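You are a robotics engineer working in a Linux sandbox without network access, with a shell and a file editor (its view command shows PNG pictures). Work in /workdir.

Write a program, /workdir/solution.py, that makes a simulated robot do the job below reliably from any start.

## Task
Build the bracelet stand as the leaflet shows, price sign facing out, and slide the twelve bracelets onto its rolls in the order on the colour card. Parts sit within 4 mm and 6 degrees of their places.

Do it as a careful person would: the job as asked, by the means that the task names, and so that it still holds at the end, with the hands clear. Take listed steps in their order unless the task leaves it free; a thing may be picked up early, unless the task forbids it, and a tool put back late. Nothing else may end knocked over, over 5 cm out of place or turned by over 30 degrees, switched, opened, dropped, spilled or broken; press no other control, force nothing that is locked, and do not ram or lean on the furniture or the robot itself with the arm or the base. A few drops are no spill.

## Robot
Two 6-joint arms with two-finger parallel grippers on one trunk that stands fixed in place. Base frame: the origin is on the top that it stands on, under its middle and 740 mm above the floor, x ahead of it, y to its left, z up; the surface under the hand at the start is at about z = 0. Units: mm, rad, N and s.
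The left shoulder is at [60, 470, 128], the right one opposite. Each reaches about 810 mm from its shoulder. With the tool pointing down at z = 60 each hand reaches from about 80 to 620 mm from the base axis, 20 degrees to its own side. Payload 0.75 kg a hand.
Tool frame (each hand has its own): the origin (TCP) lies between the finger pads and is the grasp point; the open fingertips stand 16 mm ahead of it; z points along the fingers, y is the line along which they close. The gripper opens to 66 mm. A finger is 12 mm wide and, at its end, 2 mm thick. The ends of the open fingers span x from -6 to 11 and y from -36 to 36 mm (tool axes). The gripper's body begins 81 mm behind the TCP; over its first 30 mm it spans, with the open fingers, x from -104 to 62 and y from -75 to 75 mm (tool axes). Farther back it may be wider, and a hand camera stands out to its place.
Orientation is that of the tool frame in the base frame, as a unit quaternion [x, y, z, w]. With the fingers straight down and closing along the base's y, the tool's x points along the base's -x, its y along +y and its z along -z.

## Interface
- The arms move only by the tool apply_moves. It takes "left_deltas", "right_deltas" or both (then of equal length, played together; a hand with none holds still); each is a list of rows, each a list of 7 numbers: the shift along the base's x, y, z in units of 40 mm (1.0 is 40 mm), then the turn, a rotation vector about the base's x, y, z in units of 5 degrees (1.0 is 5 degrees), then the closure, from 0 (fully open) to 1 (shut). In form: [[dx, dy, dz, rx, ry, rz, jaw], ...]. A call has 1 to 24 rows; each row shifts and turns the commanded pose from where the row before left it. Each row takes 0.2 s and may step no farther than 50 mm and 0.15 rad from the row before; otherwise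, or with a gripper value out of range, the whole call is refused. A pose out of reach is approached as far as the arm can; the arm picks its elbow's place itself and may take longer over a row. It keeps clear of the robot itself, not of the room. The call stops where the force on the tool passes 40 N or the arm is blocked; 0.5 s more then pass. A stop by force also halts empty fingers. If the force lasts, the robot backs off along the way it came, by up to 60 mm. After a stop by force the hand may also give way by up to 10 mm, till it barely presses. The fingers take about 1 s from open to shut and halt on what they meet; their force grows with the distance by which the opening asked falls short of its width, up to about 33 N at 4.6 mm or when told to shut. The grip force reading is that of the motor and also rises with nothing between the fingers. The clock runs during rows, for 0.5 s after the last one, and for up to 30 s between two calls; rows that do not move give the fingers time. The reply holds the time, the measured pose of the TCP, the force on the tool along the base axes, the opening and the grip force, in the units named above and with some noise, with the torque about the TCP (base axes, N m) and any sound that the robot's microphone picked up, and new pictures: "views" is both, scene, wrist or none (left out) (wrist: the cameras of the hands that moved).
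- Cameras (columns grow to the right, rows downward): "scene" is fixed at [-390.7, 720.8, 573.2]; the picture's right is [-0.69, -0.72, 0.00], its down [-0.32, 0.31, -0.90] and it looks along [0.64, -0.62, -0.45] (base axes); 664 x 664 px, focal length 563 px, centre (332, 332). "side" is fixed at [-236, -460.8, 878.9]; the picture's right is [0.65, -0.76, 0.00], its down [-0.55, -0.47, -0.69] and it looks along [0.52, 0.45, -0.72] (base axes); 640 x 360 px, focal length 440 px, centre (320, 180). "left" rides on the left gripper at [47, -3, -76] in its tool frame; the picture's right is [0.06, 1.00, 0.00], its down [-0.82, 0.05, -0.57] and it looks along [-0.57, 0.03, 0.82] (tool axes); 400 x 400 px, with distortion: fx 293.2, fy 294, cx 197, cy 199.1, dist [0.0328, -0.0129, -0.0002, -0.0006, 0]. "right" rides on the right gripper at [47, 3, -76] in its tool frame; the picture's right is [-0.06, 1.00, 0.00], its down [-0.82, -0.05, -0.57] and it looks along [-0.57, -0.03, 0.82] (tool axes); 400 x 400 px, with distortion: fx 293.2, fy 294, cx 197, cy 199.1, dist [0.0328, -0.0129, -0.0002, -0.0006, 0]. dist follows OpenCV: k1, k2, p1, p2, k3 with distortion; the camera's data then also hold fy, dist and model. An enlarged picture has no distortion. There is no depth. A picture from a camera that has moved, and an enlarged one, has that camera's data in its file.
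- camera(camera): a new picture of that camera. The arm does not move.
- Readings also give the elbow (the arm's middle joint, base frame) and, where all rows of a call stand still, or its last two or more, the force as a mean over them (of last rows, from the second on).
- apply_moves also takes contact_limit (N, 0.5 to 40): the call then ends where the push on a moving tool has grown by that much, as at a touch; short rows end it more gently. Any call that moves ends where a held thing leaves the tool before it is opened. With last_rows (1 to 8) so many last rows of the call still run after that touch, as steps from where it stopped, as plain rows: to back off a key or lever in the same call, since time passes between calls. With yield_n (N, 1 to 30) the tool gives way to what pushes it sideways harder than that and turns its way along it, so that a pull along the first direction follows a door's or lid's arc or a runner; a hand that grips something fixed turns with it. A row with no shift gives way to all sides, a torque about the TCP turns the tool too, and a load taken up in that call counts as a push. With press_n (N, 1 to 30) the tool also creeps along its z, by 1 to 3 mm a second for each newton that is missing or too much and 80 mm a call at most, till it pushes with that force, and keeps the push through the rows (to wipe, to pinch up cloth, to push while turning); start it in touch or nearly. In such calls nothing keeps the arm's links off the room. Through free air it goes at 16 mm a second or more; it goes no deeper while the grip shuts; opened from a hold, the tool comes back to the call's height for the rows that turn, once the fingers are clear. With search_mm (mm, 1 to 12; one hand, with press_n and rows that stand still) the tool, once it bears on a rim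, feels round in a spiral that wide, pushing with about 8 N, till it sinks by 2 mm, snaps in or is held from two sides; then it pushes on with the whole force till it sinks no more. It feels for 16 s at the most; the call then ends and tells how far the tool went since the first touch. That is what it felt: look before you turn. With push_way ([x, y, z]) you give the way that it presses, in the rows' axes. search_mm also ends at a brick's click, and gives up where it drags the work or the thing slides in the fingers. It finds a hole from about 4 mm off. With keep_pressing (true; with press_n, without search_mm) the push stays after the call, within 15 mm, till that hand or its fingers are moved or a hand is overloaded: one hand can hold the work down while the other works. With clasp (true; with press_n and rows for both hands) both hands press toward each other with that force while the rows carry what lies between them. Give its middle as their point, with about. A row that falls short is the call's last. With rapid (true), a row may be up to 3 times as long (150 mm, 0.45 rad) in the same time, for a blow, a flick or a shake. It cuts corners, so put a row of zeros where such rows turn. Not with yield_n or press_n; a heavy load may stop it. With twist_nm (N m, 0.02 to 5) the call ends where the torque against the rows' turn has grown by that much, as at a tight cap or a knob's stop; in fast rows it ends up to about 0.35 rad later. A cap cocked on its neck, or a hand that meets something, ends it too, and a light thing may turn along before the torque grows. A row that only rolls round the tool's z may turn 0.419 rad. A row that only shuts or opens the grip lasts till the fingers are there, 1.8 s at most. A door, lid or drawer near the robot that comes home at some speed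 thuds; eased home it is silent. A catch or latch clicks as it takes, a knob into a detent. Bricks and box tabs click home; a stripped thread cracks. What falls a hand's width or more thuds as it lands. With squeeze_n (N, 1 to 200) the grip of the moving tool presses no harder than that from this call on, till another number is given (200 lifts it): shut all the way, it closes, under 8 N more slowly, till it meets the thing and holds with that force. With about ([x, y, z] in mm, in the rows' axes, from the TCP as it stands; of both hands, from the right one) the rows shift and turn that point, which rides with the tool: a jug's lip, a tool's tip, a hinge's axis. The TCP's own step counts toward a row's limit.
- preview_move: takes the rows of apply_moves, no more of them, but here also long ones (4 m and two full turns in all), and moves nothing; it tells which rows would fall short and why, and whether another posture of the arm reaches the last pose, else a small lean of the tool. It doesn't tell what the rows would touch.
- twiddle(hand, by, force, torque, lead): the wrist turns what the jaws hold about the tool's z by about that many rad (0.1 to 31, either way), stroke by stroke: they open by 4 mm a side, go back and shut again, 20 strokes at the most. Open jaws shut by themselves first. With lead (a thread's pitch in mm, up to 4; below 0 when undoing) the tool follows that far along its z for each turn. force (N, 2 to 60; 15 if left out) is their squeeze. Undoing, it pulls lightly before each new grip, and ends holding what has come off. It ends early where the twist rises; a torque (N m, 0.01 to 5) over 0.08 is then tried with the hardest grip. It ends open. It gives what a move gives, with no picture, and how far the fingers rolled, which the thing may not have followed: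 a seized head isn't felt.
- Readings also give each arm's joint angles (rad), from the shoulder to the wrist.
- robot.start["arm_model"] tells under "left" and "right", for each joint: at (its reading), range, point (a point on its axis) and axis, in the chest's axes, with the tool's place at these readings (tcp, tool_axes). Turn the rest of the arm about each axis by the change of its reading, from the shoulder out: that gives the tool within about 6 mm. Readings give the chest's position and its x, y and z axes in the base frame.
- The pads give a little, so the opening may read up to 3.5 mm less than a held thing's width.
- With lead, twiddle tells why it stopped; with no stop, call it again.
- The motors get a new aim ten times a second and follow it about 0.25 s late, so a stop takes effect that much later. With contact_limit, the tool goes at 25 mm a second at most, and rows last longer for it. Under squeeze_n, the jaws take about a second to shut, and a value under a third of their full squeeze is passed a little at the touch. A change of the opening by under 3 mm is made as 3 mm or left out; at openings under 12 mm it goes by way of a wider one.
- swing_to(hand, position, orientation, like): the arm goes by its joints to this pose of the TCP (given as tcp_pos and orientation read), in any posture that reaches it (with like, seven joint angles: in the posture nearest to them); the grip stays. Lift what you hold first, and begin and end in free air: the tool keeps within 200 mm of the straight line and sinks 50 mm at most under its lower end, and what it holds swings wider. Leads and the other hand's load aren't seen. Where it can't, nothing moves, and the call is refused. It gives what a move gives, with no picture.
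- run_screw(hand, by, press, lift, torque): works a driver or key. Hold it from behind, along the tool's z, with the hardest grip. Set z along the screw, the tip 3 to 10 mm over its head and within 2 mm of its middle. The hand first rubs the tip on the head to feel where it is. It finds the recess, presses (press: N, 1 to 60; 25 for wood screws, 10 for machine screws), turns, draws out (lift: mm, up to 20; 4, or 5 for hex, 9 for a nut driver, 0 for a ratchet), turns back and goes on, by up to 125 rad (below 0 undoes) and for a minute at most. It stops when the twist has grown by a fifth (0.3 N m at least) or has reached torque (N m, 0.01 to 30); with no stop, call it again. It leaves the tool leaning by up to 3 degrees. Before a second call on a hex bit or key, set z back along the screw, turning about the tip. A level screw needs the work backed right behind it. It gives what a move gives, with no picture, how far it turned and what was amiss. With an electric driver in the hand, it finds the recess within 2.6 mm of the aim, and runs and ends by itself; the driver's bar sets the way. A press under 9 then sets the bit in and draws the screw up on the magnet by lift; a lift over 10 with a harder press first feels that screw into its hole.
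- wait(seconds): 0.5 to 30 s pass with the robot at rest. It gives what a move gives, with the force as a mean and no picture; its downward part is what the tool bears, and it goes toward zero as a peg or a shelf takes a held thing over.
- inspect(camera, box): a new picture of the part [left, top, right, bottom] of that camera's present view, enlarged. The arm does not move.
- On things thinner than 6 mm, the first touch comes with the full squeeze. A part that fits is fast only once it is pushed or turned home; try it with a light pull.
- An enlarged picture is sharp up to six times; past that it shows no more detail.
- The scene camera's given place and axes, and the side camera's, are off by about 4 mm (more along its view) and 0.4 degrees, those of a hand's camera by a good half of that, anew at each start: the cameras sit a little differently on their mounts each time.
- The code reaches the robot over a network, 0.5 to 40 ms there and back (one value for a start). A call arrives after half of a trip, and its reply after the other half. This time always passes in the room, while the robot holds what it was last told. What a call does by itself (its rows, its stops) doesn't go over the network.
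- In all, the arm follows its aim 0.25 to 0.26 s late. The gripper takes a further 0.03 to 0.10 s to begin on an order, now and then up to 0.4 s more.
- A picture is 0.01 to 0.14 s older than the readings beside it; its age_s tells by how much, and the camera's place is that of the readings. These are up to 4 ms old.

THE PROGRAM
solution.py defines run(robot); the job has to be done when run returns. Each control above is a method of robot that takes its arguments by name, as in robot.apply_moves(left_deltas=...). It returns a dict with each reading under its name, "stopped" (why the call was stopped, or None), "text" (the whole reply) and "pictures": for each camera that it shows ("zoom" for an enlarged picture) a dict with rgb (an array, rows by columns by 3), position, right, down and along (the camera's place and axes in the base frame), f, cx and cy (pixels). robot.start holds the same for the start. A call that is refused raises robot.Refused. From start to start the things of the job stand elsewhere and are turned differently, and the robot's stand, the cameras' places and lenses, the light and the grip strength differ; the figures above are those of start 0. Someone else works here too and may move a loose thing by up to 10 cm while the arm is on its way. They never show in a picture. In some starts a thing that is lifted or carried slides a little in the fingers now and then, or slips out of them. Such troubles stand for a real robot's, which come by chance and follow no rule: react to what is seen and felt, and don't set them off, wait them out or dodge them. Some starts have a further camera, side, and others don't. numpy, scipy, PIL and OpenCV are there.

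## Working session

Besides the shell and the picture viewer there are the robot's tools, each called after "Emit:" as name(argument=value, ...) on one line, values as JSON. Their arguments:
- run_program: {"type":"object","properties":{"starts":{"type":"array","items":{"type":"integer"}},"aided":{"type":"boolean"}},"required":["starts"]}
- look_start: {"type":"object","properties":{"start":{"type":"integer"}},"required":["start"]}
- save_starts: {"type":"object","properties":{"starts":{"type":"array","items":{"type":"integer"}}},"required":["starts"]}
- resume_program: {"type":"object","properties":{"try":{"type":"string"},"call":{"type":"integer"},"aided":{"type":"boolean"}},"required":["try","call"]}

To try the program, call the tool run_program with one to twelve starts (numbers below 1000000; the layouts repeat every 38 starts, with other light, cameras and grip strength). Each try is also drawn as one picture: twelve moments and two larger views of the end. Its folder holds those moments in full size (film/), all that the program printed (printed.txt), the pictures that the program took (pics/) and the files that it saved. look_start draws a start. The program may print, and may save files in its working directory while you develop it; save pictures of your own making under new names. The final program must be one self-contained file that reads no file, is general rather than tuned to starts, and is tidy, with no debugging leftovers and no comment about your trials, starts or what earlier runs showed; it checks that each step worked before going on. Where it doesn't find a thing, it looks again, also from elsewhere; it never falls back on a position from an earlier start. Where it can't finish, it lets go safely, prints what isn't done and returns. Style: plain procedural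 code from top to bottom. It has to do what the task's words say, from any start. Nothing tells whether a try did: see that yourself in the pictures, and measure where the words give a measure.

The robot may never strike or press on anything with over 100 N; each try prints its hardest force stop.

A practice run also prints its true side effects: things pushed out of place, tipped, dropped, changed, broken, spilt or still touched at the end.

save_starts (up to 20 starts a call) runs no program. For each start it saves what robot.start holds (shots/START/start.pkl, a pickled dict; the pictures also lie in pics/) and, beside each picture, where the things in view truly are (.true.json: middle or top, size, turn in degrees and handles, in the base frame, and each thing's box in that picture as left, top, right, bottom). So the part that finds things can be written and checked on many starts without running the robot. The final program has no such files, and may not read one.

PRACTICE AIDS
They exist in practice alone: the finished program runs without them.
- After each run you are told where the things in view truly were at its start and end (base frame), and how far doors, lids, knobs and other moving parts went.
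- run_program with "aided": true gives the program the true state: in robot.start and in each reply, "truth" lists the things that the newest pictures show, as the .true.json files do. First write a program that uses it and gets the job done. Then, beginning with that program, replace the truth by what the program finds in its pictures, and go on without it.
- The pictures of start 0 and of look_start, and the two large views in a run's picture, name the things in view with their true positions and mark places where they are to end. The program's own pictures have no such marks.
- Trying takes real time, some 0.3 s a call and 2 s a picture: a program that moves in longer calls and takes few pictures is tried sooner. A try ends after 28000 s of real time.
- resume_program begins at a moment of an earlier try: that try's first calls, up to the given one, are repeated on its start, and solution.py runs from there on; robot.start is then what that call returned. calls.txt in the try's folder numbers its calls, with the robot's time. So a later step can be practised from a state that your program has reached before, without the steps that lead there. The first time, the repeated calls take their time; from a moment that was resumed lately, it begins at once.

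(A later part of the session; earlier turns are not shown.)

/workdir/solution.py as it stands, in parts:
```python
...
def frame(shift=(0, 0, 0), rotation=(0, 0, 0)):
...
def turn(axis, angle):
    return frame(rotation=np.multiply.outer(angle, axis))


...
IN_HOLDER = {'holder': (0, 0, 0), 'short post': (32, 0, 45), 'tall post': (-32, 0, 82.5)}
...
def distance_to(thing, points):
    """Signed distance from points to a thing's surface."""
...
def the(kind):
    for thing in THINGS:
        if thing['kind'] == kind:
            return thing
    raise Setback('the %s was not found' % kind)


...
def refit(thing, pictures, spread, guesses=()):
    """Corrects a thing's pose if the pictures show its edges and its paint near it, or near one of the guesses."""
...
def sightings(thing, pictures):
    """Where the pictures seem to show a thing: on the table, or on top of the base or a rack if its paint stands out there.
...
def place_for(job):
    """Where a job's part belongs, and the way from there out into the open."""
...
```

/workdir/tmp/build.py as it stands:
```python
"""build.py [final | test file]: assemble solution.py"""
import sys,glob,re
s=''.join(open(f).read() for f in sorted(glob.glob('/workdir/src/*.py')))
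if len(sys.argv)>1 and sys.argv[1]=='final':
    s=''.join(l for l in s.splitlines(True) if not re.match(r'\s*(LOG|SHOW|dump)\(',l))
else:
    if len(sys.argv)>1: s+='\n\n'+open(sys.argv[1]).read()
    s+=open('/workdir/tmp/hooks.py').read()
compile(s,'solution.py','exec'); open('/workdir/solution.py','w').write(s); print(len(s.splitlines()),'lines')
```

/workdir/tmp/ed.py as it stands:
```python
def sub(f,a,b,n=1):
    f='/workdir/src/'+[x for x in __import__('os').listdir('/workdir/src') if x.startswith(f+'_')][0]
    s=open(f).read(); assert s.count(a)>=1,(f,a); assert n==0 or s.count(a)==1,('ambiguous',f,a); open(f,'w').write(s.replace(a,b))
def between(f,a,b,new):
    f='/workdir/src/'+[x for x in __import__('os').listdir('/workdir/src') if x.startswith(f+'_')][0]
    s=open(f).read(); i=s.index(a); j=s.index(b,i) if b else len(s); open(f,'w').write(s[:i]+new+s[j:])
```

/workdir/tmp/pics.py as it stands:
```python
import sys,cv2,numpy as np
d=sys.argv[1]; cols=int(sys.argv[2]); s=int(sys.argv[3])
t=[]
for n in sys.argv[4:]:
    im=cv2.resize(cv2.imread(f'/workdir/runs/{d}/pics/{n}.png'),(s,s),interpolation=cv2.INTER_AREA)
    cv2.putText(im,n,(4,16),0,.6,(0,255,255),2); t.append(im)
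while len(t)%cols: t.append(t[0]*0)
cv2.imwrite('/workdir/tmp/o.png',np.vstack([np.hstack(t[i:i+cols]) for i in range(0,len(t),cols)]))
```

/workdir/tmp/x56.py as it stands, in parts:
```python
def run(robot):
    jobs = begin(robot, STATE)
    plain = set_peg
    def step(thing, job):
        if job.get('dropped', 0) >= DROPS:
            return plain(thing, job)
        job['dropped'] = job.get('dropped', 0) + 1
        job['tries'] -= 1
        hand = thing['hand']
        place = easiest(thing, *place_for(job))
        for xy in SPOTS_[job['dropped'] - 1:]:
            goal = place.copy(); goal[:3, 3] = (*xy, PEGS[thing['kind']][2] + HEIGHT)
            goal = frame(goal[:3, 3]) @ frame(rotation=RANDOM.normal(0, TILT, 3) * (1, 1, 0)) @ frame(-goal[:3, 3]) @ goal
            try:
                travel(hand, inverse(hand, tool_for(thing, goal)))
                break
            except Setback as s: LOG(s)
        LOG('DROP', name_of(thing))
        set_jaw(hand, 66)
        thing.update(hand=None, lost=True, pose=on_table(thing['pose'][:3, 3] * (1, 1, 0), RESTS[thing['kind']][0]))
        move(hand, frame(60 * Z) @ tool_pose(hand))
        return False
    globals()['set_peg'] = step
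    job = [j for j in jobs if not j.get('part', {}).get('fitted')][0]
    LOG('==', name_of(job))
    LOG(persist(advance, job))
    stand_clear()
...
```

Emit:
resume_program(try="057_start319", call=398)

```text
start 319: the program ran to its end; ended at 1264 s after 74 calls; force stops 1, the hardest at 40 N; side effects: none; picture: runs/058_start319/film.png
truly, at the start (base frame, mm): weighted stand base middle [395.0, 0.0, 15.0], turned -90.0 degrees; short oak post middle [430.0, 200.0, 57.0], turned -94.0 degrees; velvet roll middle [387.0, -280.0, 21.0], turned -85.0 degrees; studded bracelet middle [128.0, 134.0, 10.0], turned 129.0 degrees; studded bracelet middle [553.0, 243.0, 10.0], turned 129.0 degrees; studded bracelet middle [235.0, 70.0, 10.0], turned 58.0 degrees; studded bracelet middle [203.0, -80.0, 10.0], turned -93.0 degrees; studded bracelet middle [108.0, -299.0, 10.0], turned 130.0 degrees; studded bracelet middle [349.0, -123.0, 10.0], turned 121.0 degrees; tall oak post middle [435.0, 264.0, 95.0], turned -94.0 degrees; velvet roll middle [474.0, -251.0, 21.0], turned -91.0 degrees; studded bracelet middle [122.0, 239.0, 10.0], turned -33.0 degrees; studded bracelet middle [586.0, -2.0, 10.0], turned 169.0 degrees; studded bracelet middle [380.0, 471.0, 10.0], turned -166.0 degrees; studded bracelet middle [221.0, -425.0, 10.0], turned -46.0 degrees; studded bracelet middle [113.0, -182.0, 10.0], turned -30.0 degrees
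truly, at the end (base frame, mm): weighted stand base middle [395.0, 0.0, 15.0], turned -90.0 degrees; short oak post middle [360.0, 0.0, 61.0], turned 180.0 degrees; velvet roll middle [360.0, 0.0, 116.0], turned 90.0 degrees; studded bracelet middle [360.0, 71.0, 109.0], turned 90.0 degrees; studded bracelet middle [360.0, 51.0, 109.0], turned 91.0 degrees; studded bracelet middle [360.0, 28.0, 109.0], turned 90.0 degrees; studded bracelet middle [360.0, -30.0, 109.0], turned -89.0 degrees; studded bracelet middle [360.0, -50.0, 109.0], turned -89.0 degrees; studded bracelet middle [349.0, -123.0, 10.0], turned 121.0 degrees; tall oak post middle [491.0, 171.0, 95.0], turned -125.0 degrees; velvet roll middle [474.0, -251.0, 21.0], turned -91.0 degrees; studded bracelet middle [122.0, 239.0, 10.0], turned -33.0 degrees; studded bracelet middle [360.0, -72.0, 109.0], turned -90.0 degrees; studded bracelet middle [380.0, 471.0, 10.0], turned -166.0 degrees; studded bracelet middle [221.0, -425.0, 10.0], turned -46.0 degrees; studded bracelet middle [113.0, -182.0, 10.0], turned -30.0 degrees
```

```bash
cd /workdir; grep "==\|PRINT\|DROP\|off by\|True\|False\|Error\|stopped\|no free\|  find" runs/058_start319/out.txt | cut -c1-130 | head -30
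```

```text
[363] == tall post
[363] PRINT Looking for the tall post
[370]   find tall post None [558. 175.  11.] 142 sum 0.60 max 0.60 share 0.88
[370]   find tall post None [512. 216.  11.] -36 sum 0.51 max 0.53 share 0.98
[370]   find tall post None [522. 203.  41.] 141 sum 0.41 max 0.40 share 0.90
[370]   find tall post None [476. 239.  41.] -36 sum 0.39 max 0.36 share 0.86
[370]   find tall post None [483. 233.  41.] 151 sum 0.36 max 0.31 share 0.86
[370]   find tall post None [546. 183.  25.] 141 sum 0.43 max 0.43 share 0.87
[370]   find tall post None [510. 210.  25.] -36 sum 0.40 max 0.39 share 0.98
[370]   find tall post None [518. 203.  25.] 137 sum 0.32 max 0.31 share 0.90
[370]   find tall post None [544. 188.  25.] 142 sum 0.53 max 0.53 share 0.86
[370]   find tall post None [487. 220.  25.] -29 sum 0.41 max 0.29 share 0.92
[375]    off by 235.1 mm 96.0 deg
[377] PRINT Trying again: the tall post is not where it was
[379] PRINT Looking for the tall post
[381]   find tall post None [434. 140.  11.] 39 sum 0.60 max 0.60 share 0.59
[381]   find tall post None [458. 129.  11.] 74 sum 0.55 max 0.55 share 0.51
[381]   find tall post None [463. 149.  11.] -151 sum 0.44 max 0.44 share 0.29
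[381]   find tall post None [478. 134.  94.] -85 sum 0.73 max 0.73 share 0.39
[381]   find tall post None [476. 141.  94.] 123 sum 0.72 max 0.72 share 0.39
[381]   find tall post None [478. 134.  94.] -132 sum 0.71 max 0.71 share 0.38
[381]   find tall post None [437. 132.  41.] 37 sum 0.62 max 0.62 share 0.69
[381]   find tall post None [459. 123.  41.] 77 sum 0.56 max 0.56 share 0.51
[381]   find tall post None [474. 126. 124.] -105 sum 0.67 max 0.67 share 0.37
[381]   find tall post None [478. 126. 124.] -61 sum 0.66 max 0.66 share 0.54
[381]   find tall post None [473. 124. 124.] 104 sum 0.62 max 0.62 share 0.36
[381]   find tall post None [436. 129.  25.] 28 sum 0.57 max 0.57 share 0.48
[381]   find tall post None [468. 217.  25.] -83 sum 0.41 max 0.41 share 0.42
[381]   find tall post None [476. 132. 109.] 91 sum 0.69 max 0.69 share 0.40
[381]   find tall post None [476. 133. 109.] 55 sum 0.69 max 0.69 share 0.43
```

```bash
cd /workdir; grep "==\|PRINT\|DROP\|off by\|True\|False\|Error\|stopped\|no free" runs/058_start319/out.txt | cut -c1-130 | head -40; python3 - <<'E'
import cv2,glob,re,numpy as np
fs=sorted(glob.glob('/workdir/runs/058_start319/v0*'))
fs=fs[:8]
ims=[]
for f in fs:
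    im=cv2.resize(cv2.imread(f),(330,330)); cv2.putText(im,f.split('/')[-1],(4,16),0,.5,(0,255,255),2); ims.append(im)
while len(ims)<8: ims.append(ims[0]*0)
cv2.imwrite('/workdir/tmp/o.png',np.vstack([np.hstack(ims[:4]),np.hstack(ims[4:8])]))
E
```

```text
[363] == tall post
[363] PRINT Looking for the tall post
[375]    off by 235.1 mm 96.0 deg
[377] PRINT Trying again: the tall post is not where it was
[379] PRINT Looking for the tall post
[382] stopped: stopped in row 13 (left hand): the force on the tool passed its limit at 40 N (the readings are from after the stop
[382] PRINT Trying again: the left arm was stopped on its way
[384] PRINT Looking for the tall post
[391]    off by 170.5 mm 168.8 deg
[393] PRINT Moving the tall post to a handier spot.
[398] PRINT Trying again: the tall post is not where it was
[400]    off by 170.2 mm 168.6 deg
[403] PRINT Moving the tall post to a handier spot.
[403] PRINT Trying again: the tall post is out of reach
[405]    off by 174.5 mm 168.2 deg
[407] PRINT Moving the tall post to a handier spot.
[407] PRINT Trying again: the tall post is out of reach
[409]    off by 172.3 mm 167.9 deg
[411] PRINT Moving the tall post to a handier spot.
[411] PRINT Trying again: the tall post is out of reach
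[413]    off by 172.2 mm 167.9 deg
[415] PRINT Moving the tall post to a handier spot.
[415] PRINT Trying again: the tall post is out of reach
[417]    off by 172.4 mm 167.8 deg
[419] PRINT Moving the tall post to a handier spot.
[419] PRINT Trying again: the tall post is out of reach
[421]    off by 172.5 mm 168.0 deg
[423] PRINT Moving the tall post to a handier spot.
[423] PRINT Trying again: the tall post is out of reach
[425]    off by 172.8 mm 168.0 deg
[427] PRINT Moving the tall post to a handier spot.
[427] PRINT Trying again: the tall post is out of reach
[429]    off by 172.4 mm 168.0 deg
[431] PRINT Moving the tall post to a handier spot.
[431] PRINT Trying again: the tall post is out of reach
[433] False
```

View /workdir/tmp/o.png

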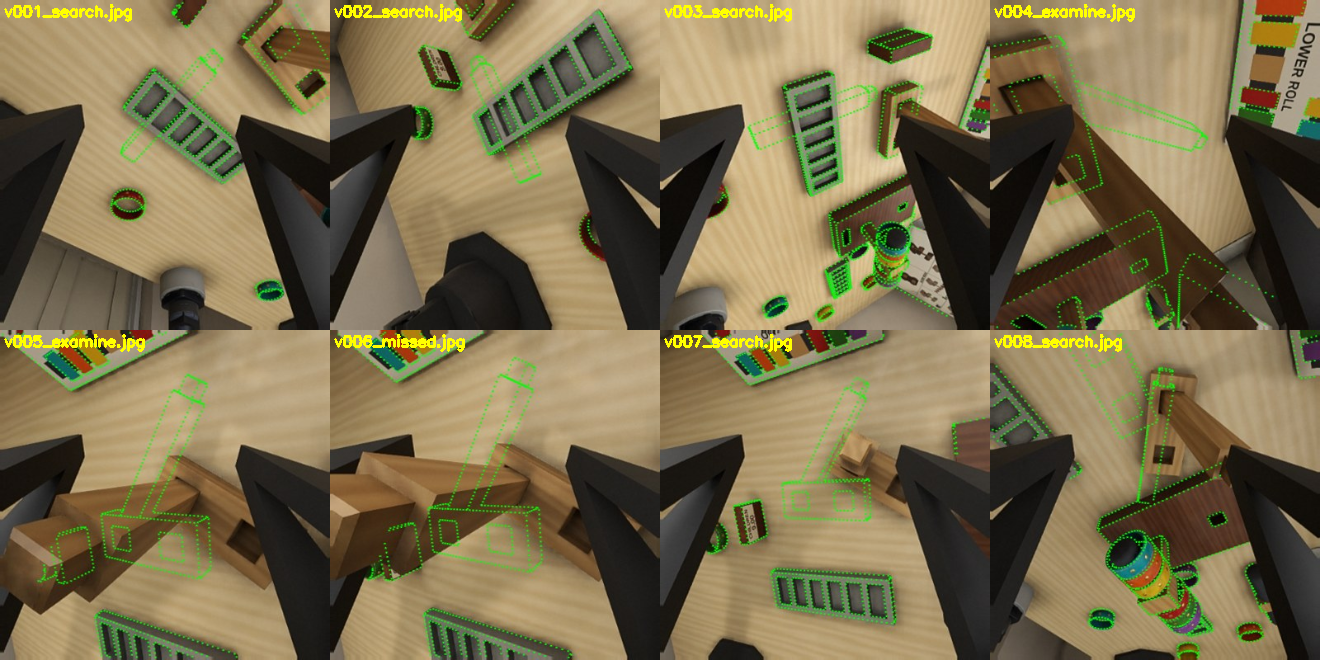

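```bash
cd /workdir; grep -c "post is not where" runs/0[34]*/out.txt runs/04[29]*/printed.txt runs/050*/printed.txt | grep -v ":0" | tr '\n' ' '; echo; ls runs/050_start33/pics | grep png | sort -n | awk -F_ '$1>=100 && $1<=185' | tr '\n' ' '; grep -n "holder" src/*.py | grep -v "^src/d_find" | cut -c1-170
```

```text
runs/033_start14/out.txt:6 runs/033_start8/out.txt:8 runs/035_start41/out.txt:1 runs/035_start44/out.txt:4 runs/035_start48/out.txt:1 runs/035_start50/out.txt:3 runs/036_start50/out.txt:1 runs/037_start22/out.txt:1 runs/037_start26/out.txt:1 runs/038_start114/out.txt:1 runs/039_start157/out.txt:1 runs/050_start33/printed.txt:3 runs/050_start34/printed.txt:2 
103_left.png 107_left.png 111_left.png 113_left.png 117_left.png 119_left.png 124_left.png 128_left.png 132_left.png 135_left.png 138_left.png 140_left.png 143_left.png 153_zoom.png 156_zoom.png 173_zoom.png 176_zoom.png src/a_geometry.py:74:    'holder': [('box', (0, 0, 0), (60, 25, 12), 'oak')],
src/a_geometry.py:83:IN_HOLDER = {'holder': (0, 0, 0), 'short post': (32, 0, 45), 'tall post': (-32, 0, 82.5)}
src/a_geometry.py:84:PARTS['full holder'] = [(form, np.add(centre, place), half, name)
src/a_geometry.py:90:    'full holder': [frame(12 * Z)],
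src/a_geometry.py:103:LOOSE = (*PUT_DOWN, 'holder', 'rack')
src/a_geometry.py:107:    'holder': [((x, 0, 12), (12.7, 12.7, 0)) for x in (-32, 32)],
src/g_survey.py:10:STOCK = ([('card', None), ('leaflet', None), ('full holder', None)] + [('roll', None), ('rack', None)] * 2
src/g_survey.py:75:            finder = {'leaflet': find_leaflet, 'full holder': find_holder}.get(kind)
src/g_survey.py:80:                for part, place in IN_HOLDER.items() if kind == 'full holder' else [(kind, (0, 0, 0))]:
src/i_watch.py:6:LEAST_PAINT = {'holder': 0, 'sign': 0.25, 'bracelet': 0.3}
```

```bash
cd /workdir; python3 tmp/pics.py 050_start33 5 280 103_left 107_left 111_left 113_left 117_left 119_left 124_left 128_left 132_left 135_left 138_left 140_left 143_left; sed -n 66,95p src/g_survey.py; for r in 038_start114 039_start157 037_start22 037_start26; do echo $r; grep -B7 -A22 "post is not where" runs/$r/out.txt | grep "refit\|PRINT\|  find\|off by" | cut -c1-120 | head -9; done
```

```text
    return pictures


def take_stock(pictures, wanted):
    """Finds the wanted things on the table, and looks again from elsewhere for those that it misses."""
    missing = list(wanted)
    for views in ((), SURVEYS[1], SURVEYS[0]):
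        pictures += survey(views)
        for kind, colour in list(missing):
            finder = {'leaflet': find_leaflet, 'full holder': find_holder}.get(kind)
            pose = finder(pictures) if finder else find(kind, pictures, colour)
            LOG('found', kind, colour, None if pose is None else pose[:3, 3].round())
            if pose is not None:
                missing.remove((kind, colour))
                for part, place in IN_HOLDER.items() if kind == 'full holder' else [(kind, (0, 0, 0))]:
                    add_thing(part, pose @ frame(place), colour)
        if all(kind == 'rack' for kind, _ in missing):
            return
    print('Not found:', ', '.join(name_of({'kind': kind, 'colour': colour}) for kind, colour in missing))
038_start114
[191]    refit tall post [ 0.77  1.12  1.18 -0.23  0.06  3.12] share 0.94 paint 0.98 doubt 2.05
[191]    refit short post [11.82 11.44  0.16 -0.03 -0.07 -0.45] share 0.82 paint 0.97 doubt 1.27
[194]    refit short post [-1.81 -7.93 -0.12  0.56 -0.02  0.28] share 0.50 paint 0.92 doubt 1.33
[194] PRINT Trying again: the short post is not where it was
[196]    off by 267.7 mm 15.5 deg
[198]    refit holder [-0.08  0.88 -0.33  0.04 -0.01  0.17] share 0.96 paint 0.82 doubt 0.84
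[198]    refit tall post [-0.44 -0.87 -0.35  0.21 -0.21 -3.32] share 0.86 paint 0.98 doubt 1.00
[198]    refit short post [-11.73 -10.55   0.27   0.01  -0.04   1.31] share 0.95 paint 0.88 doubt 1.08
[201]    refit short post [ 2.38 -0.47 -0.24 -0.36 -0.21 -1.71] share 0.97 paint 0.85 doubt 0.64
039_start157
[83]    refit holder [ 2.85  2.16  0.26  0.13 -0.13  0.49] share 0.96 paint 0.81 doubt 0.92
[83]    refit tall post [ 3.47  3.8   1.28 -0.11  0.01  0.95] share 0.86 paint 0.98 doubt 1.50
[83]    refit yellow bracelet [ 0.81  2.04  0.12 -0.01 -0.07 -0.  ] share 0.92 paint 0.98 doubt 0.75
[83]    refit short post [ 3.04  2.12  0.72 -0.05  0.11 -0.27] share 0.92 paint 0.90 doubt 1.09
[86]    refit short post [-6.71 -1.2   2.98  0.09  0.08  0.71] share 0.42 paint 0.88 doubt 1.20
[86] PRINT Trying again: the short post is not where it was
[88]    off by 396.1 mm 7.9 deg
[90]    refit short post [-2.49 -1.18  0.27  0.1   0.09 -0.96] share 0.91 paint 0.85 doubt 0.97
[93]    refit short post [ 0.28  0.22  1.89 -0.46 -0.24  1.19] share 0.91 paint 0.95 doubt 0.69
037_start22
[111]    refit teal bracelet [-0.55  0.96 -0.71 -0.13 -0.18 -0.  ] share 0.95 paint 0.88 doubt 0.86
[111]    refit yellow bracelet [-1.28  1.75 -0.24 -0.14 -0.09  0.  ] share 0.82 paint 0.98 doubt 1.30
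[111]    refit sign [ 1.08 -1.67 -0.31  0.03 -0.18  0.36] share 0.92 paint 0.82 doubt 0.90
[111]    refit short post [14.97  2.21  0.09 -0.01 -0.22  0.34] share 0.71 paint 0.97 doubt 1.30
[115]    refit short post [-5.65 -0.82 -2.28  0.03 -0.67  0.46] share 0.52 paint 0.86 doubt 1.13
[115] PRINT Trying again: the short post is not where it was
[117]    off by 274.9 mm 8.3 deg
[119]    refit holder [-1.29  0.16  0.56  0.18 -0.01  0.71] share 0.90 paint 0.82 doubt 0.81
[119]    refit orange bracelet [-0.26 -0.29 -0.6   0.12  0.07  0.02] share 0.95 paint 0.78 doubt 0.89
037_start26
[104]    refit holder [-0.61  0.91 -0.29  0.2  -0.01  0.21] share 0.94 paint 0.78 doubt 0.78
[104]    refit sign [ 1.12  0.04 -0.66  0.11  0.33  0.69] share 0.99 paint 0.55 doubt 0.99
[104]    refit short post [-14.56   0.41   0.06   0.03  -0.01  -3.34] share 0.50 paint 0.71 doubt 1.19
[104] PRINT Trying again: the short post is not where it was
[106] PRINT Looking for the short post
[110]   find short post None [474. 193.  57.] 74 sum 0.61 max 0.61 share 0.95
[110]   find short post None [476. 193.  57.] 43 sum 0.60 max 0.60 share 0.61
[110]   find short post None [473. 190.  57.] 167 sum 0.60 max 0.60 share 0.94
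[116]    refit short post [-2.99  1.42  1.07 -0.37  0.79  3.81] share 0.98 paint 0.96 doubt 1.68
```

View /workdir/tmp/o.png

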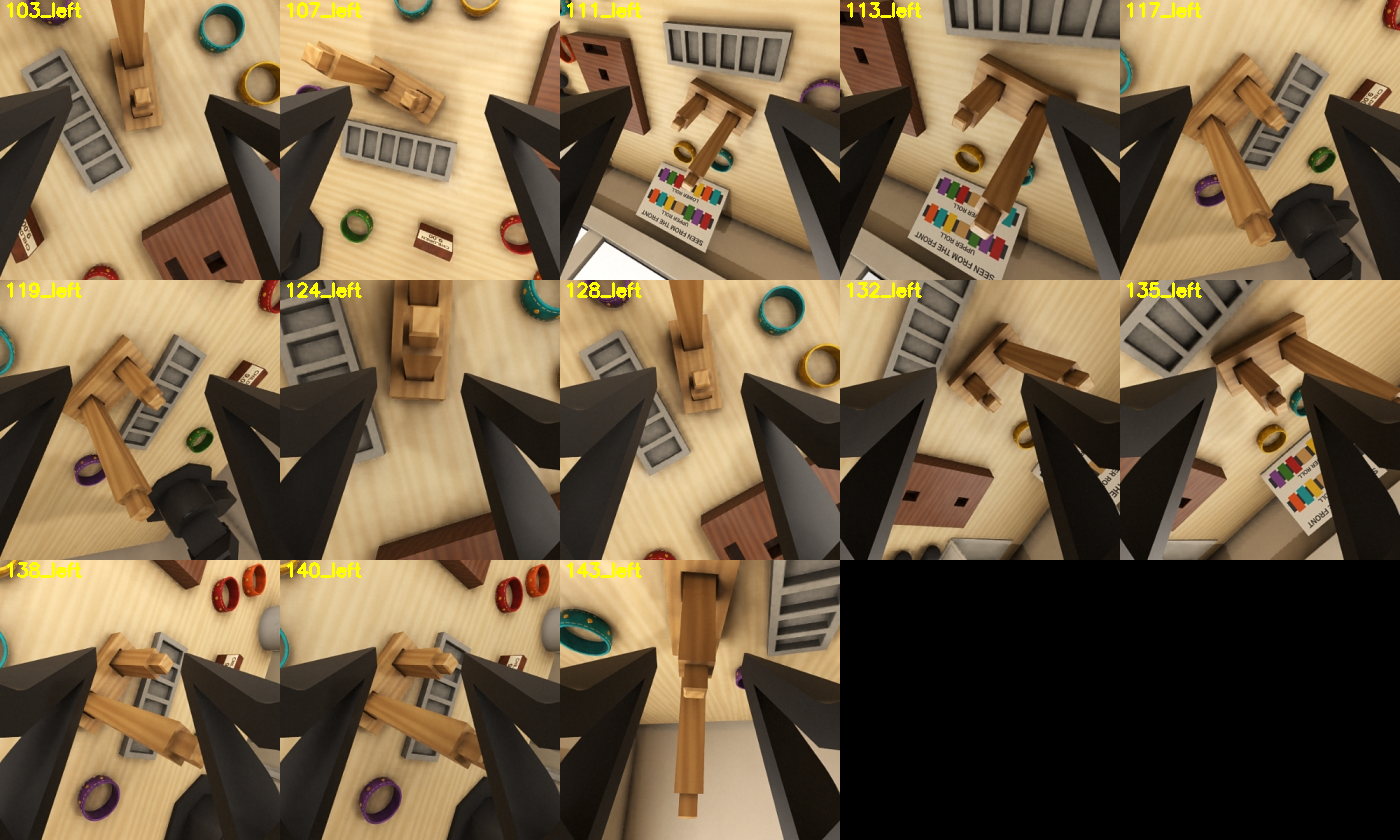

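```bash
cd /workdir/tmp; cat > e76.py <<'E'
from ed import sub
sub('i', """    ends = turn(X, np.array([0, np.pi] if 'post' in thing['kind'] else [0]))
    refit(thing, pictures[-1:], (4, 4, 4, 4, 4, 4), [guess @ end for guess in guesses for end in ends])
""", """    guesses += [guess @ turn(X, np.pi) for guess in guesses if 'post' in thing['kind'] and abs(guess[2, 2]) < 0.7]
    refit(thing, pictures[-1:], (4, 4, 4, 4, 4, 4), guesses)
""")
sub('i', """        poses = sightings(thing, pictures)
""", """        poses = sightings(thing, pictures) if attempt or not guesses else []
""")
sub('i', "if len(guesses) and attempt < 2", "if guesses and attempt < 2")
sub('k', '''    """Where on the stand a part may have come to rest."""
    place, carry = place_for(job)
''', '''    """Where in the holder or on the stand a part may rest."""
    place, carry = place_for(job)
    if thing['kind'] in IN_HOLDER and distance_to(the('holder'), thing['pose'][None, :3, 3] * (1, 1, 0)) < 30:
        return [the('holder')['pose'] @ frame(IN_HOLDER[thing['kind']])]
''')
E
PYTHONPATH=. python3 e76.py; cd ..; sed -e "s/^    LOG('==', name_of(job))/    post = job['part'] = the('tall post'); post.update(lost=True, pose=frame((12, -9, 0)) @ post['pose'])\n    LOG('==', name_of(job))/" tmp/x56.py > tmp/x58.py; python3 tmp/build.py tmp/x58.py; grep -n "^def search" -A26 solution.py | cut -d- -f2-
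```

```text
2205 lines
1350:def search(thing, guesses=()):
    """Finds a thing that has moved: at the guessed poses, around where it was, or anywhere on the table."""
    print('Looking for the', name_of(thing))
    around, pictures = thing['pose'][:3, 3] * (1, 1, 0) + RANDOM.normal(0, 45, (40, 3)) * (1, 1, 0) + 35 * Z, []
    hand = free_hand(around.mean(0))
    for attempt in range(5):
        if attempt < 3:
            view_things(hand, [(around, thing)], (300, 360), (50, 65, 80), pictures)
            pictures.append(look(hand))
        else:
            pictures += survey(SURVEYS[attempt - 3])
        SHOW(pictures[-1], 'search')
        if guesses and attempt < 2 and refit(thing, pictures[-1:], (5, 5, 5, 2, 2, 4), guesses):
            break
        poses = sightings(thing, pictures) if attempt or not guesses else []
        if poses:
            set_pose(thing, poses[0])
            if thing['kind'] in PUT_DOWN:
                examine(thing, poses)
            break
    else:
        raise Setback('the %s is nowhere to be seen' % name_of(thing))
    thing['lost'] = False


def locate(thing, hand):
    """Looks afresh at a loose thing and at what lies around it, from more sides if it has a mark to be found."""
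```

Emit:
resume_program(try="048_start319", call=363)

```text
start 319: the program ran to its end; ended at 1028 s after 82 calls; force stops 0; side effects: none; picture: runs/059_start319/film.png
truly, at the start (base frame, mm): weighted stand base middle [395.0, 0.0, 15.0], turned -90.0 degrees; short oak post middle [430.0, 200.0, 57.0], turned -94.0 degrees; velvet roll middle [387.0, -280.0, 21.0], turned -85.0 degrees; studded bracelet middle [128.0, 134.0, 10.0], turned 129.0 degrees; studded bracelet middle [553.0, 243.0, 10.0], turned 129.0 degrees; studded bracelet middle [235.0, 70.0, 10.0], turned 58.0 degrees; studded bracelet middle [203.0, -80.0, 10.0], turned -93.0 degrees; studded bracelet middle [108.0, -299.0, 10.0], turned 130.0 degrees; studded bracelet middle [349.0, -123.0, 10.0], turned 121.0 degrees; tall oak post middle [435.0, 264.0, 95.0], turned -94.0 degrees; velvet roll middle [474.0, -251.0, 21.0], turned -91.0 degrees; studded bracelet middle [122.0, 239.0, 10.0], turned -33.0 degrees; studded bracelet middle [586.0, -2.0, 10.0], turned 169.0 degrees; studded bracelet middle [380.0, 471.0, 10.0], turned -166.0 degrees; studded bracelet middle [221.0, -425.0, 10.0], turned -46.0 degrees; studded bracelet middle [113.0, -182.0, 10.0], turned -30.0 degrees
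truly, at the end (base frame, mm): weighted stand base middle [395.0, 0.0, 15.0], turned -90.0 degrees; short oak post middle [360.0, 0.0, 61.0], turned 180.0 degrees; velvet roll middle [360.0, 0.0, 116.0], turned 90.0 degrees; studded bracelet middle [360.0, 71.0, 109.0], turned 90.0 degrees; studded bracelet middle [360.0, 51.0, 109.0], turned 91.0 degrees; studded bracelet middle [360.0, 28.0, 109.0], turned 90.0 degrees; studded bracelet middle [360.0, -30.0, 109.0], turned -90.0 degrees; studded bracelet middle [360.0, -50.0, 109.0], turned -90.0 degrees; studded bracelet middle [349.0, -123.0, 10.0], turned 121.0 degrees; tall oak post middle [460.0, 0.0, 99.0], turned -180.0 degrees; velvet roll middle [474.0, -251.0, 21.0], turned -91.0 degrees; studded bracelet middle [122.0, 239.0, 10.0], turned -130.0 degrees; studded bracelet middle [360.0, -72.0, 109.0], turned -90.0 degrees; studded bracelet middle [380.0, 471.0, 10.0], turned -166.0 degrees; studded bracelet middle [221.0, -425.0, 10.0], turned -46.0 degrees; studded bracelet middle [113.0, -182.0, 10.0], turned -30.0 degrees
```

```bash
cd /workdir; grep "==\|PRINT\|DROP\|off by\|True\|False\|Error\|stopped\|no free" runs/059_start319/out.txt | cut -c1-130 | head -40
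```

```text
[363] == tall post
[363] PRINT Looking for the tall post
[365]    off by 263.7 mm 4.1 deg
[377] DROP tall post
[379] PRINT Looking for the tall post
[385]    off by 387.8 mm 89.5 deg
[397] DROP tall post
[399] PRINT Looking for the tall post
[406]    off by 381.4 mm 97.9 deg
[443]    off by 1.2 mm 0.2 deg
[443] True
```

```bash
cd /workdir; python3 tmp/build.py; python3 tmp/unused.py; cp -r src tmp/src_060
```

```text
2174 lines
unused global os
unused global _KEEP
unused global truth
unused global begin
unused global kind_of
unused local read_card vote
unused local SHOW W
undefined []
longest 194 over 130: 22
['LOG', 'LOG', 'LOG', 'LOG', 'LOG', 'LOG', 'LOG', 'LOG', 'LOG', 'LOG', 'SHOW', 'SHOW', 'LOG', 'SHOW', 'SHOW', 'SHOW', 'SHOW', 'SHOW', 'SHOW', 'SHOW', 'SHOW', 'LOG', 'LOG', 'LOG', 'LOG', 'LOG', 'LOG', 'LOG', 'LOG', 'LOG', 'LOG', 'LOG', 'LOG', 'LOG', 'LOG', 'LOG', 'LOG', 'SHOW', 'LOG', 'dump', 'dump', 'LOG', 'dump', 'pickle', 'open(', 'LOG', 'SHOW', 'LOG', 'LOG', 'truth', 'truth', 'LOG', 'truth', 'dump', 'pickle', 'dump', 'open(', 'LOG', 'dump', 'LOG', 'pickle', 'open(', 'pickle', 'dump', 'open(', 'pickle', 'dump', 'open(']
```

Emit:
run_program(starts=[370,372,374,375,376,379,357,366])

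```text
start 370: the program ran to its end; ended at 1592 s after 751 calls; force stops 0; side effects: none; picture: runs/060_start370/film.png
truly, at the start (base frame, mm): weighted stand base middle [310.0, -11.0, 15.0], turned -99.0 degrees; short oak post middle [537.0, 202.0, 57.0], turned -97.0 degrees; velvet roll middle [388.0, -268.0, 21.0], turned -85.0 degrees; studded bracelet middle [301.0, 124.0, 10.0], turned 36.0 degrees; studded bracelet middle [181.0, 131.0, 10.0], turned 52.0 degrees; studded bracelet middle [497.0, 421.0, 10.0], turned 122.0 degrees; studded bracelet middle [303.0, -206.0, 32.0], turned -93.0 degrees; studded bracelet middle [139.0, -313.0, 10.0], turned 76.0 degrees; studded bracelet middle [150.0, -214.0, 10.0], turned 9.0 degrees; tall oak post middle [544.0, 266.0, 95.0], turned -97.0 degrees; velvet roll middle [462.0, -241.0, 21.0], turned -95.0 degrees; studded bracelet middle [143.0, 245.0, 10.0], turned 177.0 degrees; studded bracelet middle [495.0, 23.0, 10.0], turned -60.0 degrees; studded bracelet middle [385.0, 341.0, 10.0], turned 110.0 degrees; studded bracelet middle [345.0, -448.0, 10.0], turned -59.0 degrees; studded bracelet middle [444.0, 133.0, 10.0], turned 6.0 degrees
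truly, at the end (base frame, mm): weighted stand base middle [310.0, -11.0, 15.0], turned -99.0 degrees; short oak post middle [276.0, -6.0, 61.0], turned 171.0 degrees; velvet roll middle [276.0, -5.0, 116.0], turned -99.0 degrees; studded bracelet middle [287.0, 66.0, 109.0], turned 80.0 degrees; studded bracelet middle [284.0, 45.0, 109.0], turned 82.0 degrees; studded bracelet middle [280.0, 22.0, 109.0], turned 81.0 degrees; studded bracelet middle [271.0, -33.0, 109.0], turned -97.0 degrees; studded bracelet middle [268.0, -53.0, 109.0], turned -97.0 degrees; studded bracelet middle [264.0, -77.0, 109.0], turned -96.0 degrees; tall oak post middle [375.0, -22.0, 99.0], turned -99.0 degrees; velvet roll middle [374.0, -22.0, 191.0], turned -99.0 degrees; studded bracelet middle [386.0, 50.0, 184.0], turned 82.0 degrees; studded bracelet middle [382.0, 28.0, 184.0], turned 81.0 degrees; studded bracelet middle [379.0, 7.0, 184.0], turned 82.0 degrees; studded bracelet middle [370.0, -49.0, 184.0], turned -100.0 degrees; studded bracelet middle [366.0, -71.0, 184.0], turned -99.0 degrees

start 372: the program ran to its end; ended at 1714 s after 770 calls; force stops 0; side effects: none; picture: runs/060_start372/film.png
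truly, at the start (base frame, mm): weighted stand base middle [345.0, 50.0, 15.0], turned -90.0 degrees; short oak post middle [490.0, 284.0, 57.0], turned -100.0 degrees; velvet roll middle [345.0, -200.0, 21.0], turned -90.0 degrees; studded bracelet middle [551.0, 157.0, 10.0], turned -120.0 degrees; studded bracelet middle [416.0, 188.0, 10.0], turned -4.0 degrees; studded bracelet middle [328.0, 179.0, 10.0], turned 24.0 degrees; studded bracelet middle [252.0, -370.0, 10.0], turned -38.0 degrees; studded bracelet middle [416.0, -62.0, 10.0], turned 147.0 degrees; studded bracelet middle [185.0, 13.0, 10.0], turned -136.0 degrees; tall oak post middle [501.0, 347.0, 95.0], turned -100.0 degrees; velvet roll middle [432.0, -201.0, 21.0], turned -89.0 degrees; studded bracelet middle [329.0, 431.0, 10.0], turned -124.0 degrees; studded bracelet middle [394.0, 295.0, 10.0], turned 93.0 degrees; studded bracelet middle [250.0, 457.0, 28.0], turned -48.0 degrees; studded bracelet middle [320.0, -64.0, 10.0], turned 24.0 degrees; studded bracelet middle [124.0, -255.0, 10.0], turned -176.0 degrees
truly, at the end (base frame, mm): weighted stand base middle [345.0, 50.0, 15.0], turned -90.0 degrees; short oak post middle [310.0, 50.0, 61.0], turned 180.0 degrees; velvet roll middle [310.0, 50.0, 116.0], turned -90.0 degrees; studded bracelet middle [310.0, 121.0, 109.0], turned 90.0 degrees; studded bracelet middle [310.0, 100.0, 109.0], turned 90.0 degrees; studded bracelet middle [310.0, 79.0, 109.0], turned 90.0 degrees; studded bracelet middle [310.0, 21.0, 109.0], turned -90.0 degrees; studded bracelet middle [410.0, 78.0, 184.0], turned 88.0 degrees; studded bracelet middle [310.0, -21.0, 109.0], turned -90.0 degrees; tall oak post middle [410.0, 50.0, 99.0], turned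 180.0 degrees; velvet roll middle [410.0, 50.0, 191.0], turned -90.0 degrees; studded bracelet middle [410.0, 122.0, 184.0], turned 90.0 degrees; studded bracelet middle [410.0, 100.0, 184.0], turned 90.0 degrees; studded bracelet middle [310.0, 0.0, 109.0], turned 90.0 degrees; studded bracelet middle [410.0, 22.0, 184.0], turned 90.0 degrees; studded bracelet middle [410.0, 0.0, 184.0], turned -90.0 degrees

start 374: the program ran to its end; ended at 1748 s after 800 calls; force stops 0; side effects: none; picture: runs/060_start374/film.png
truly, at the start (base frame, mm): weighted stand base middle [455.0, 104.0, 15.0], turned 101.0 degrees; short oak post middle [523.0, 329.0, 57.0], turned -106.0 degrees; velvet roll middle [398.0, -150.0, 21.0], turned -90.0 degrees; studded bracelet middle [162.0, 358.0, 10.0], turned 110.0 degrees; studded bracelet middle [197.0, 460.0, 10.0], turned 126.0 degrees; studded bracelet middle [488.0, 242.0, 10.0], turned -79.0 degrees; studded bracelet middle [338.0, -179.0, 28.0], turned 170.0 degrees; studded bracelet middle [133.0, -78.0, 10.0], turned -51.0 degrees; studded bracelet middle [333.0, -26.0, 10.0], turned -97.0 degrees; tall oak post middle [541.0, 390.0, 95.0], turned -106.0 degrees; velvet roll middle [472.0, -114.0, 21.0], turned -96.0 degrees; studded bracelet middle [398.0, 276.0, 10.0], turned 32.0 degrees; studded bracelet middle [355.0, 395.0, 10.0], turned -121.0 degrees; studded bracelet middle [421.0, 380.0, 10.0], turned -100.0 degrees; studded bracelet middle [166.0, -299.0, 10.0], turned -109.0 degrees; studded bracelet middle [263.0, -342.0, 10.0], turned 54.0 degrees
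truly, at the end (base frame, mm): weighted stand base middle [269.0, 107.0, 15.0], turned 99.0 degrees; short oak post middle [303.0, 113.0, 61.0], turned -171.0 degrees; velvet roll middle [303.0, 113.0, 116.0], turned -81.0 degrees; studded bracelet middle [196.0, 146.0, 184.0], turned 96.0 degrees; studded bracelet middle [193.0, 169.0, 184.0], turned 99.0 degrees; studded bracelet middle [200.0, 125.0, 184.0], turned 99.0 degrees; studded bracelet middle [216.0, 24.0, 184.0], turned -80.0 degrees; studded bracelet middle [208.0, 70.0, 184.0], turned -81.0 degrees; studded bracelet middle [212.0, 49.0, 184.0], turned -81.0 degrees; tall oak post middle [204.0, 97.0, 99.0], turned -171.0 degrees; velvet roll middle [204.0, 97.0, 191.0], turned -81.0 degrees; studded bracelet middle [299.0, 142.0, 109.0], turned 99.0 degrees; studded bracelet middle [292.0, 183.0, 109.0], turned 98.0 degrees; studded bracelet middle [296.0, 162.0, 109.0], turned 98.0 degrees; studded bracelet middle [308.0, 83.0, 109.0], turned -82.0 degrees; studded bracelet middle [314.0, 41.0, 109.0], turned -81.0 degrees

start 375: the program ran to its end; ended at 1707 s after 785 calls; force stops 0; side effects: none; picture: runs/060_start375/film.png
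truly, at the start (base frame, mm): weighted stand base middle [395.0, 0.0, 15.0], turned -90.0 degrees; short oak post middle [375.0, 223.0, 57.0], turned -109.0 degrees; velvet roll middle [403.0, -269.0, 21.0], turned -96.0 degrees; studded bracelet middle [518.0, 261.0, 10.0], turned -172.0 degrees; studded bracelet middle [410.0, 130.0, 10.0], turned -112.0 degrees; studded bracelet middle [532.0, 170.0, 10.0], turned 61.0 degrees; studded bracelet middle [93.0, -173.0, 10.0], turned -158.0 degrees; studded bracelet middle [290.0, -295.0, 32.0], turned -90.0 degrees; studded bracelet middle [308.0, -391.0, 10.0], turned 127.0 degrees; tall oak post middle [396.0, 283.0, 95.0], turned -109.0 degrees; velvet roll middle [470.0, -250.0, 21.0], turned -90.0 degrees; studded bracelet middle [201.0, 31.0, 10.0], turned -134.0 degrees; studded bracelet middle [339.0, 405.0, 10.0], turned 34.0 degrees; studded bracelet middle [135.0, 298.0, 10.0], turned 45.0 degrees; studded bracelet middle [132.0, -319.0, 10.0], turned 6.0 degrees; studded bracelet middle [234.0, -86.0, 10.0], turned -4.0 degrees
truly, at the end (base frame, mm): weighted stand base middle [395.0, 0.0, 15.0], turned -90.0 degrees; short oak post middle [360.0, 0.0, 61.0], turned 180.0 degrees; velvet roll middle [360.0, 0.0, 116.0], turned -90.0 degrees; studded bracelet middle [360.0, 71.0, 109.0], turned 88.0 degrees; studded bracelet middle [360.0, 50.0, 109.0], turned 90.0 degrees; studded bracelet middle [360.0, 26.0, 109.0], turned 89.0 degrees; studded bracelet middle [360.0, -29.0, 109.0], turned -91.0 degrees; studded bracelet middle [359.0, -51.0, 109.0], turned 89.0 degrees; studded bracelet middle [359.0, -74.0, 109.0], turned -91.0 degrees; tall oak post middle [460.0, 0.0, 99.0], turned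 -90.0 degrees; velvet roll middle [460.0, 0.0, 191.0], turned -89.0 degrees; studded bracelet middle [459.0, 72.0, 184.0], turned 90.0 degrees; studded bracelet middle [459.0, 49.0, 184.0], turned 90.0 degrees; studded bracelet middle [459.0, 28.0, 184.0], turned 91.0 degrees; studded bracelet middle [460.0, -27.0, 184.0], turned -89.0 degrees; studded bracelet middle [460.0, -50.0, 184.0], turned -90.0 degrees

start 376: the program ran to its end; ended at 1718 s after 767 calls; force stops 0; side effects: none; picture: runs/060_start376/film.png
truly, at the start (base frame, mm): weighted stand base middle [400.0, 109.0, 15.0], turned -90.0 degrees; short oak post middle [529.0, 340.0, 57.0], turned -88.0 degrees; velvet roll middle [392.0, -156.0, 21.0], turned -87.0 degrees; studded bracelet middle [526.0, 227.0, 10.0], turned 148.0 degrees; studded bracelet middle [352.0, 416.0, 10.0], turned 150.0 degrees; studded bracelet middle [203.0, 489.0, 10.0], turned 13.0 degrees; studded bracelet middle [101.0, 38.0, 10.0], turned -135.0 degrees; studded bracelet middle [305.0, -165.0, 32.0], turned -93.0 degrees; studded bracelet middle [318.0, -343.0, 10.0], turned 61.0 degrees; tall oak post middle [527.0, 404.0, 95.0], turned -88.0 degrees; velvet roll middle [480.0, -122.0, 21.0], turned -91.0 degrees; studded bracelet middle [104.0, 284.0, 10.0], turned -81.0 degrees; studded bracelet middle [419.0, -20.0, 10.0], turned 6.0 degrees; studded bracelet middle [432.0, 414.0, 10.0], turned 40.0 degrees; studded bracelet middle [168.0, -154.0, 10.0], turned -30.0 degrees; studded bracelet middle [154.0, -260.0, 10.0], turned -151.0 degrees
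truly, at the end (base frame, mm): weighted stand base middle [400.0, 109.0, 15.0], turned -90.0 degrees; short oak post middle [365.0, 109.0, 61.0], turned 179.0 degrees; velvet roll middle [365.0, 110.0, 116.0], turned -91.0 degrees; studded bracelet middle [367.0, 180.0, 109.0], turned 89.0 degrees; studded bracelet middle [366.0, 158.0, 109.0], turned 89.0 degrees; studded bracelet middle [366.0, 138.0, 109.0], turned 89.0 degrees; studded bracelet middle [365.0, 82.0, 109.0], turned -91.0 degrees; studded bracelet middle [364.0, 61.0, 109.0], turned -91.0 degrees; studded bracelet middle [364.0, 36.0, 109.0], turned -91.0 degrees; tall oak post middle [465.0, 108.0, 99.0], turned -90.0 degrees; velvet roll middle [465.0, 108.0, 191.0], turned 90.0 degrees; studded bracelet middle [465.0, 181.0, 184.0], turned 88.0 degrees; studded bracelet middle [465.0, 158.0, 184.0], turned -90.0 degrees; studded bracelet middle [466.0, 135.0, 184.0], turned 87.0 degrees; studded bracelet middle [465.0, 80.0, 184.0], turned -91.0 degrees; studded bracelet middle [464.0, 59.0, 184.0], turned -91.0 degrees

start 379: the program ran to its end; ended at 1700 s after 767 calls; force stops 0; side effects: none; picture: runs/060_start379/film.png
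truly, at the start (base frame, mm): weighted stand base middle [383.0, -120.0, 15.0], turned -81.0 degrees; short oak post middle [546.0, 38.0, 57.0], turned -90.0 degrees; velvet roll middle [408.0, -339.0, 21.0], turned -90.0 degrees; studded bracelet middle [130.0, 21.0, 10.0], turned -130.0 degrees; studded bracelet middle [467.0, 11.0, 10.0], turned -87.0 degrees; studded bracelet middle [127.0, 149.0, 10.0], turned -39.0 degrees; studded bracelet middle [196.0, -376.0, 10.0], turned 55.0 degrees; studded bracelet middle [217.0, -521.0, 10.0], turned 161.0 degrees; studded bracelet middle [132.0, -178.0, 10.0], turned 59.0 degrees; tall oak post middle [545.0, 102.0, 95.0], turned -90.0 degrees; velvet roll middle [478.0, -360.0, 21.0], turned -92.0 degrees; studded bracelet middle [434.0, 205.0, 10.0], turned -105.0 degrees; studded bracelet middle [440.0, 113.0, 10.0], turned 118.0 degrees; studded bracelet middle [376.0, 5.0, 10.0], turned -1.0 degrees; studded bracelet middle [379.0, -517.0, 10.0], turned 65.0 degrees; studded bracelet middle [302.0, -519.0, 10.0], turned -76.0 degrees
truly, at the end (base frame, mm): weighted stand base middle [383.0, -120.0, 15.0], turned -81.0 degrees; short oak post middle [348.0, -125.0, 61.0], turned -171.0 degrees; velvet roll middle [348.0, -126.0, 116.0], turned -82.0 degrees; studded bracelet middle [338.0, -56.0, 109.0], turned 99.0 degrees; studded bracelet middle [459.0, -181.0, 184.0], turned 99.0 degrees; studded bracelet middle [344.0, -98.0, 109.0], turned 97.0 degrees; studded bracelet middle [352.0, -154.0, 109.0], turned -79.0 degrees; studded bracelet middle [355.0, -176.0, 109.0], turned -82.0 degrees; studded bracelet middle [358.0, -197.0, 109.0], turned -82.0 degrees; tall oak post middle [447.0, -110.0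, 99.0], turned -171.0 degrees; velvet roll middle [447.0, -110.0, 191.0], turned 99.0 degrees; studded bracelet middle [435.0, -39.0, 184.0], turned 99.0 degrees; studded bracelet middle [439.0, -62.0, 184.0], turned 99.0 degrees; studded bracelet middle [443.0, -83.0, 184.0], turned 100.0 degrees; studded bracelet middle [452.0, -138.0, 184.0], turned -81.0 degrees; studded bracelet middle [455.0, -159.0, 184.0], turned -81.0 degrees

start 357: the program ran to its end; ended at 1733 s after 763 calls; force stops 0; side effects: none; picture: runs/060_start357/film.png
truly, at the start (base frame, mm): weighted stand base middle [395.0, 0.0, 15.0], turned -90.0 degrees; short oak post middle [430.0, 200.0, 57.0], turned -94.0 degrees; velvet roll middle [387.0, -280.0, 21.0], turned -85.0 degrees; studded bracelet middle [128.0, 134.0, 10.0], turned 129.0 degrees; studded bracelet middle [553.0, 243.0, 10.0], turned 129.0 degrees; studded bracelet middle [235.0, 71.0, 10.0], turned 58.0 degrees; studded bracelet middle [203.0, -80.0, 10.0], turned -93.0 degrees; studded bracelet middle [108.0, -299.0, 10.0], turned 130.0 degrees; studded bracelet middle [349.0, -122.0, 10.0], turned 121.0 degrees; tall oak post middle [435.0, 264.0, 95.0], turned -94.0 degrees; velvet roll middle [475.0, -251.0, 21.0], turned -91.0 degrees; studded bracelet middle [122.0, 239.0, 10.0], turned -33.0 degrees; studded bracelet middle [586.0, -2.0, 10.0], turned 169.0 degrees; studded bracelet middle [380.0, 471.0, 10.0], turned -166.0 degrees; studded bracelet middle [221.0, -425.0, 10.0], turned -46.0 degrees; studded bracelet middle [113.0, -182.0, 10.0], turned -30.0 degrees
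truly, at the end (base frame, mm): weighted stand base middle [395.0, 0.0, 15.0], turned -90.0 degrees; short oak post middle [360.0, 0.0, 61.0], turned 180.0 degrees; velvet roll middle [360.0, 0.0, 116.0], turned 90.0 degrees; studded bracelet middle [360.0, 73.0, 109.0], turned 90.0 degrees; studded bracelet middle [360.0, 51.0, 109.0], turned 90.0 degrees; studded bracelet middle [360.0, 29.0, 109.0], turned 90.0 degrees; studded bracelet middle [360.0, -30.0, 109.0], turned -90.0 degrees; studded bracelet middle [360.0, -50.0, 109.0], turned -90.0 degrees; studded bracelet middle [360.0, -72.0, 109.0], turned -90.0 degrees; tall oak post middle [460.0, 0.0, 99.0], turned -90.0 degrees; velvet roll middle [460.0, 0.0, 191.0], turned -91.0 degrees; studded bracelet middle [460.0, 73.0, 184.0], turned 90.0 degrees; studded bracelet middle [460.0, 50.0, 184.0], turned -90.0 degrees; studded bracelet middle [460.0, 28.0, 184.0], turned 89.0 degrees; studded bracelet middle [460.0, -27.0, 184.0], turned -90.0 degrees; studded bracelet middle [459.0, -50.0, 184.0], turned -91.0 degrees

start 366: the program ran to its end; ended at 1764 s after 792 calls; force stops 0; side effects: none; picture: runs/060_start366/film.png
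truly, at the start (base frame, mm): weighted stand base middle [395.0, 0.0, 15.0], turned -90.0 degrees; short oak post middle [535.0, 248.0, 57.0], turned -70.0 degrees; velvet roll middle [395.0, -250.0, 21.0], turned -90.0 degrees; studded bracelet middle [179.0, 162.0, 10.0], turned 77.0 degrees; studded bracelet middle [418.0, 288.0, 10.0], turned 19.0 degrees; studded bracelet middle [463.0, 415.0, 10.0], turned 86.0 degrees; studded bracelet middle [591.0, 66.0, 10.0], turned 6.0 degrees; studded bracelet middle [118.0, -310.0, 10.0], turned -139.0 degrees; studded bracelet middle [111.0, -127.0, 10.0], turned 104.0 degrees; tall oak post middle [513.0, 308.0, 95.0], turned -70.0 degrees; velvet roll middle [484.0, -215.0, 21.0], turned 105.0 degrees; studded bracelet middle [141.0, 277.0, 10.0], turned -167.0 degrees; studded bracelet middle [354.0, 112.0, 10.0], turned -138.0 degrees; studded bracelet middle [352.0, 252.0, 28.0], turned -175.0 degrees; studded bracelet middle [397.0, -407.0, 10.0], turned 146.0 degrees; studded bracelet middle [203.0, -95.0, 10.0], turned 149.0 degrees
truly, at the end (base frame, mm): weighted stand base middle [395.0, 0.0, 15.0], turned -90.0 degrees; short oak post middle [360.0, 0.0, 61.0], turned 179.0 degrees; velvet roll middle [360.0, 0.0, 116.0], turned 90.0 degrees; studded bracelet middle [361.0, 72.0, 109.0], turned 91.0 degrees; studded bracelet middle [361.0, 51.0, 109.0], turned 92.0 degrees; studded bracelet middle [360.0, 29.0, 109.0], turned 90.0 degrees; studded bracelet middle [459.0, 71.0, 184.0], turned 91.0 degrees; studded bracelet middle [360.0, -52.0, 109.0], turned -90.0 degrees; studded bracelet middle [359.0, -72.0, 109.0], turned -90.0 degrees; tall oak post middle [460.0, 0.0, 99.0], turned -90.0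 degrees; velvet roll middle [460.0, 0.0, 191.0], turned 90.0 degrees; studded bracelet middle [360.0, -27.0, 109.0], turned -91.0 degrees; studded bracelet middle [459.0, 50.0, 184.0], turned 90.0 degrees; studded bracelet middle [460.0, 28.0, 184.0], turned 90.0 degrees; studded bracelet middle [460.0, -27.0, 184.0], turned -90.0 degrees; studded bracelet middle [460.0, -49.0, 184.0], turned -90.0 degrees
```

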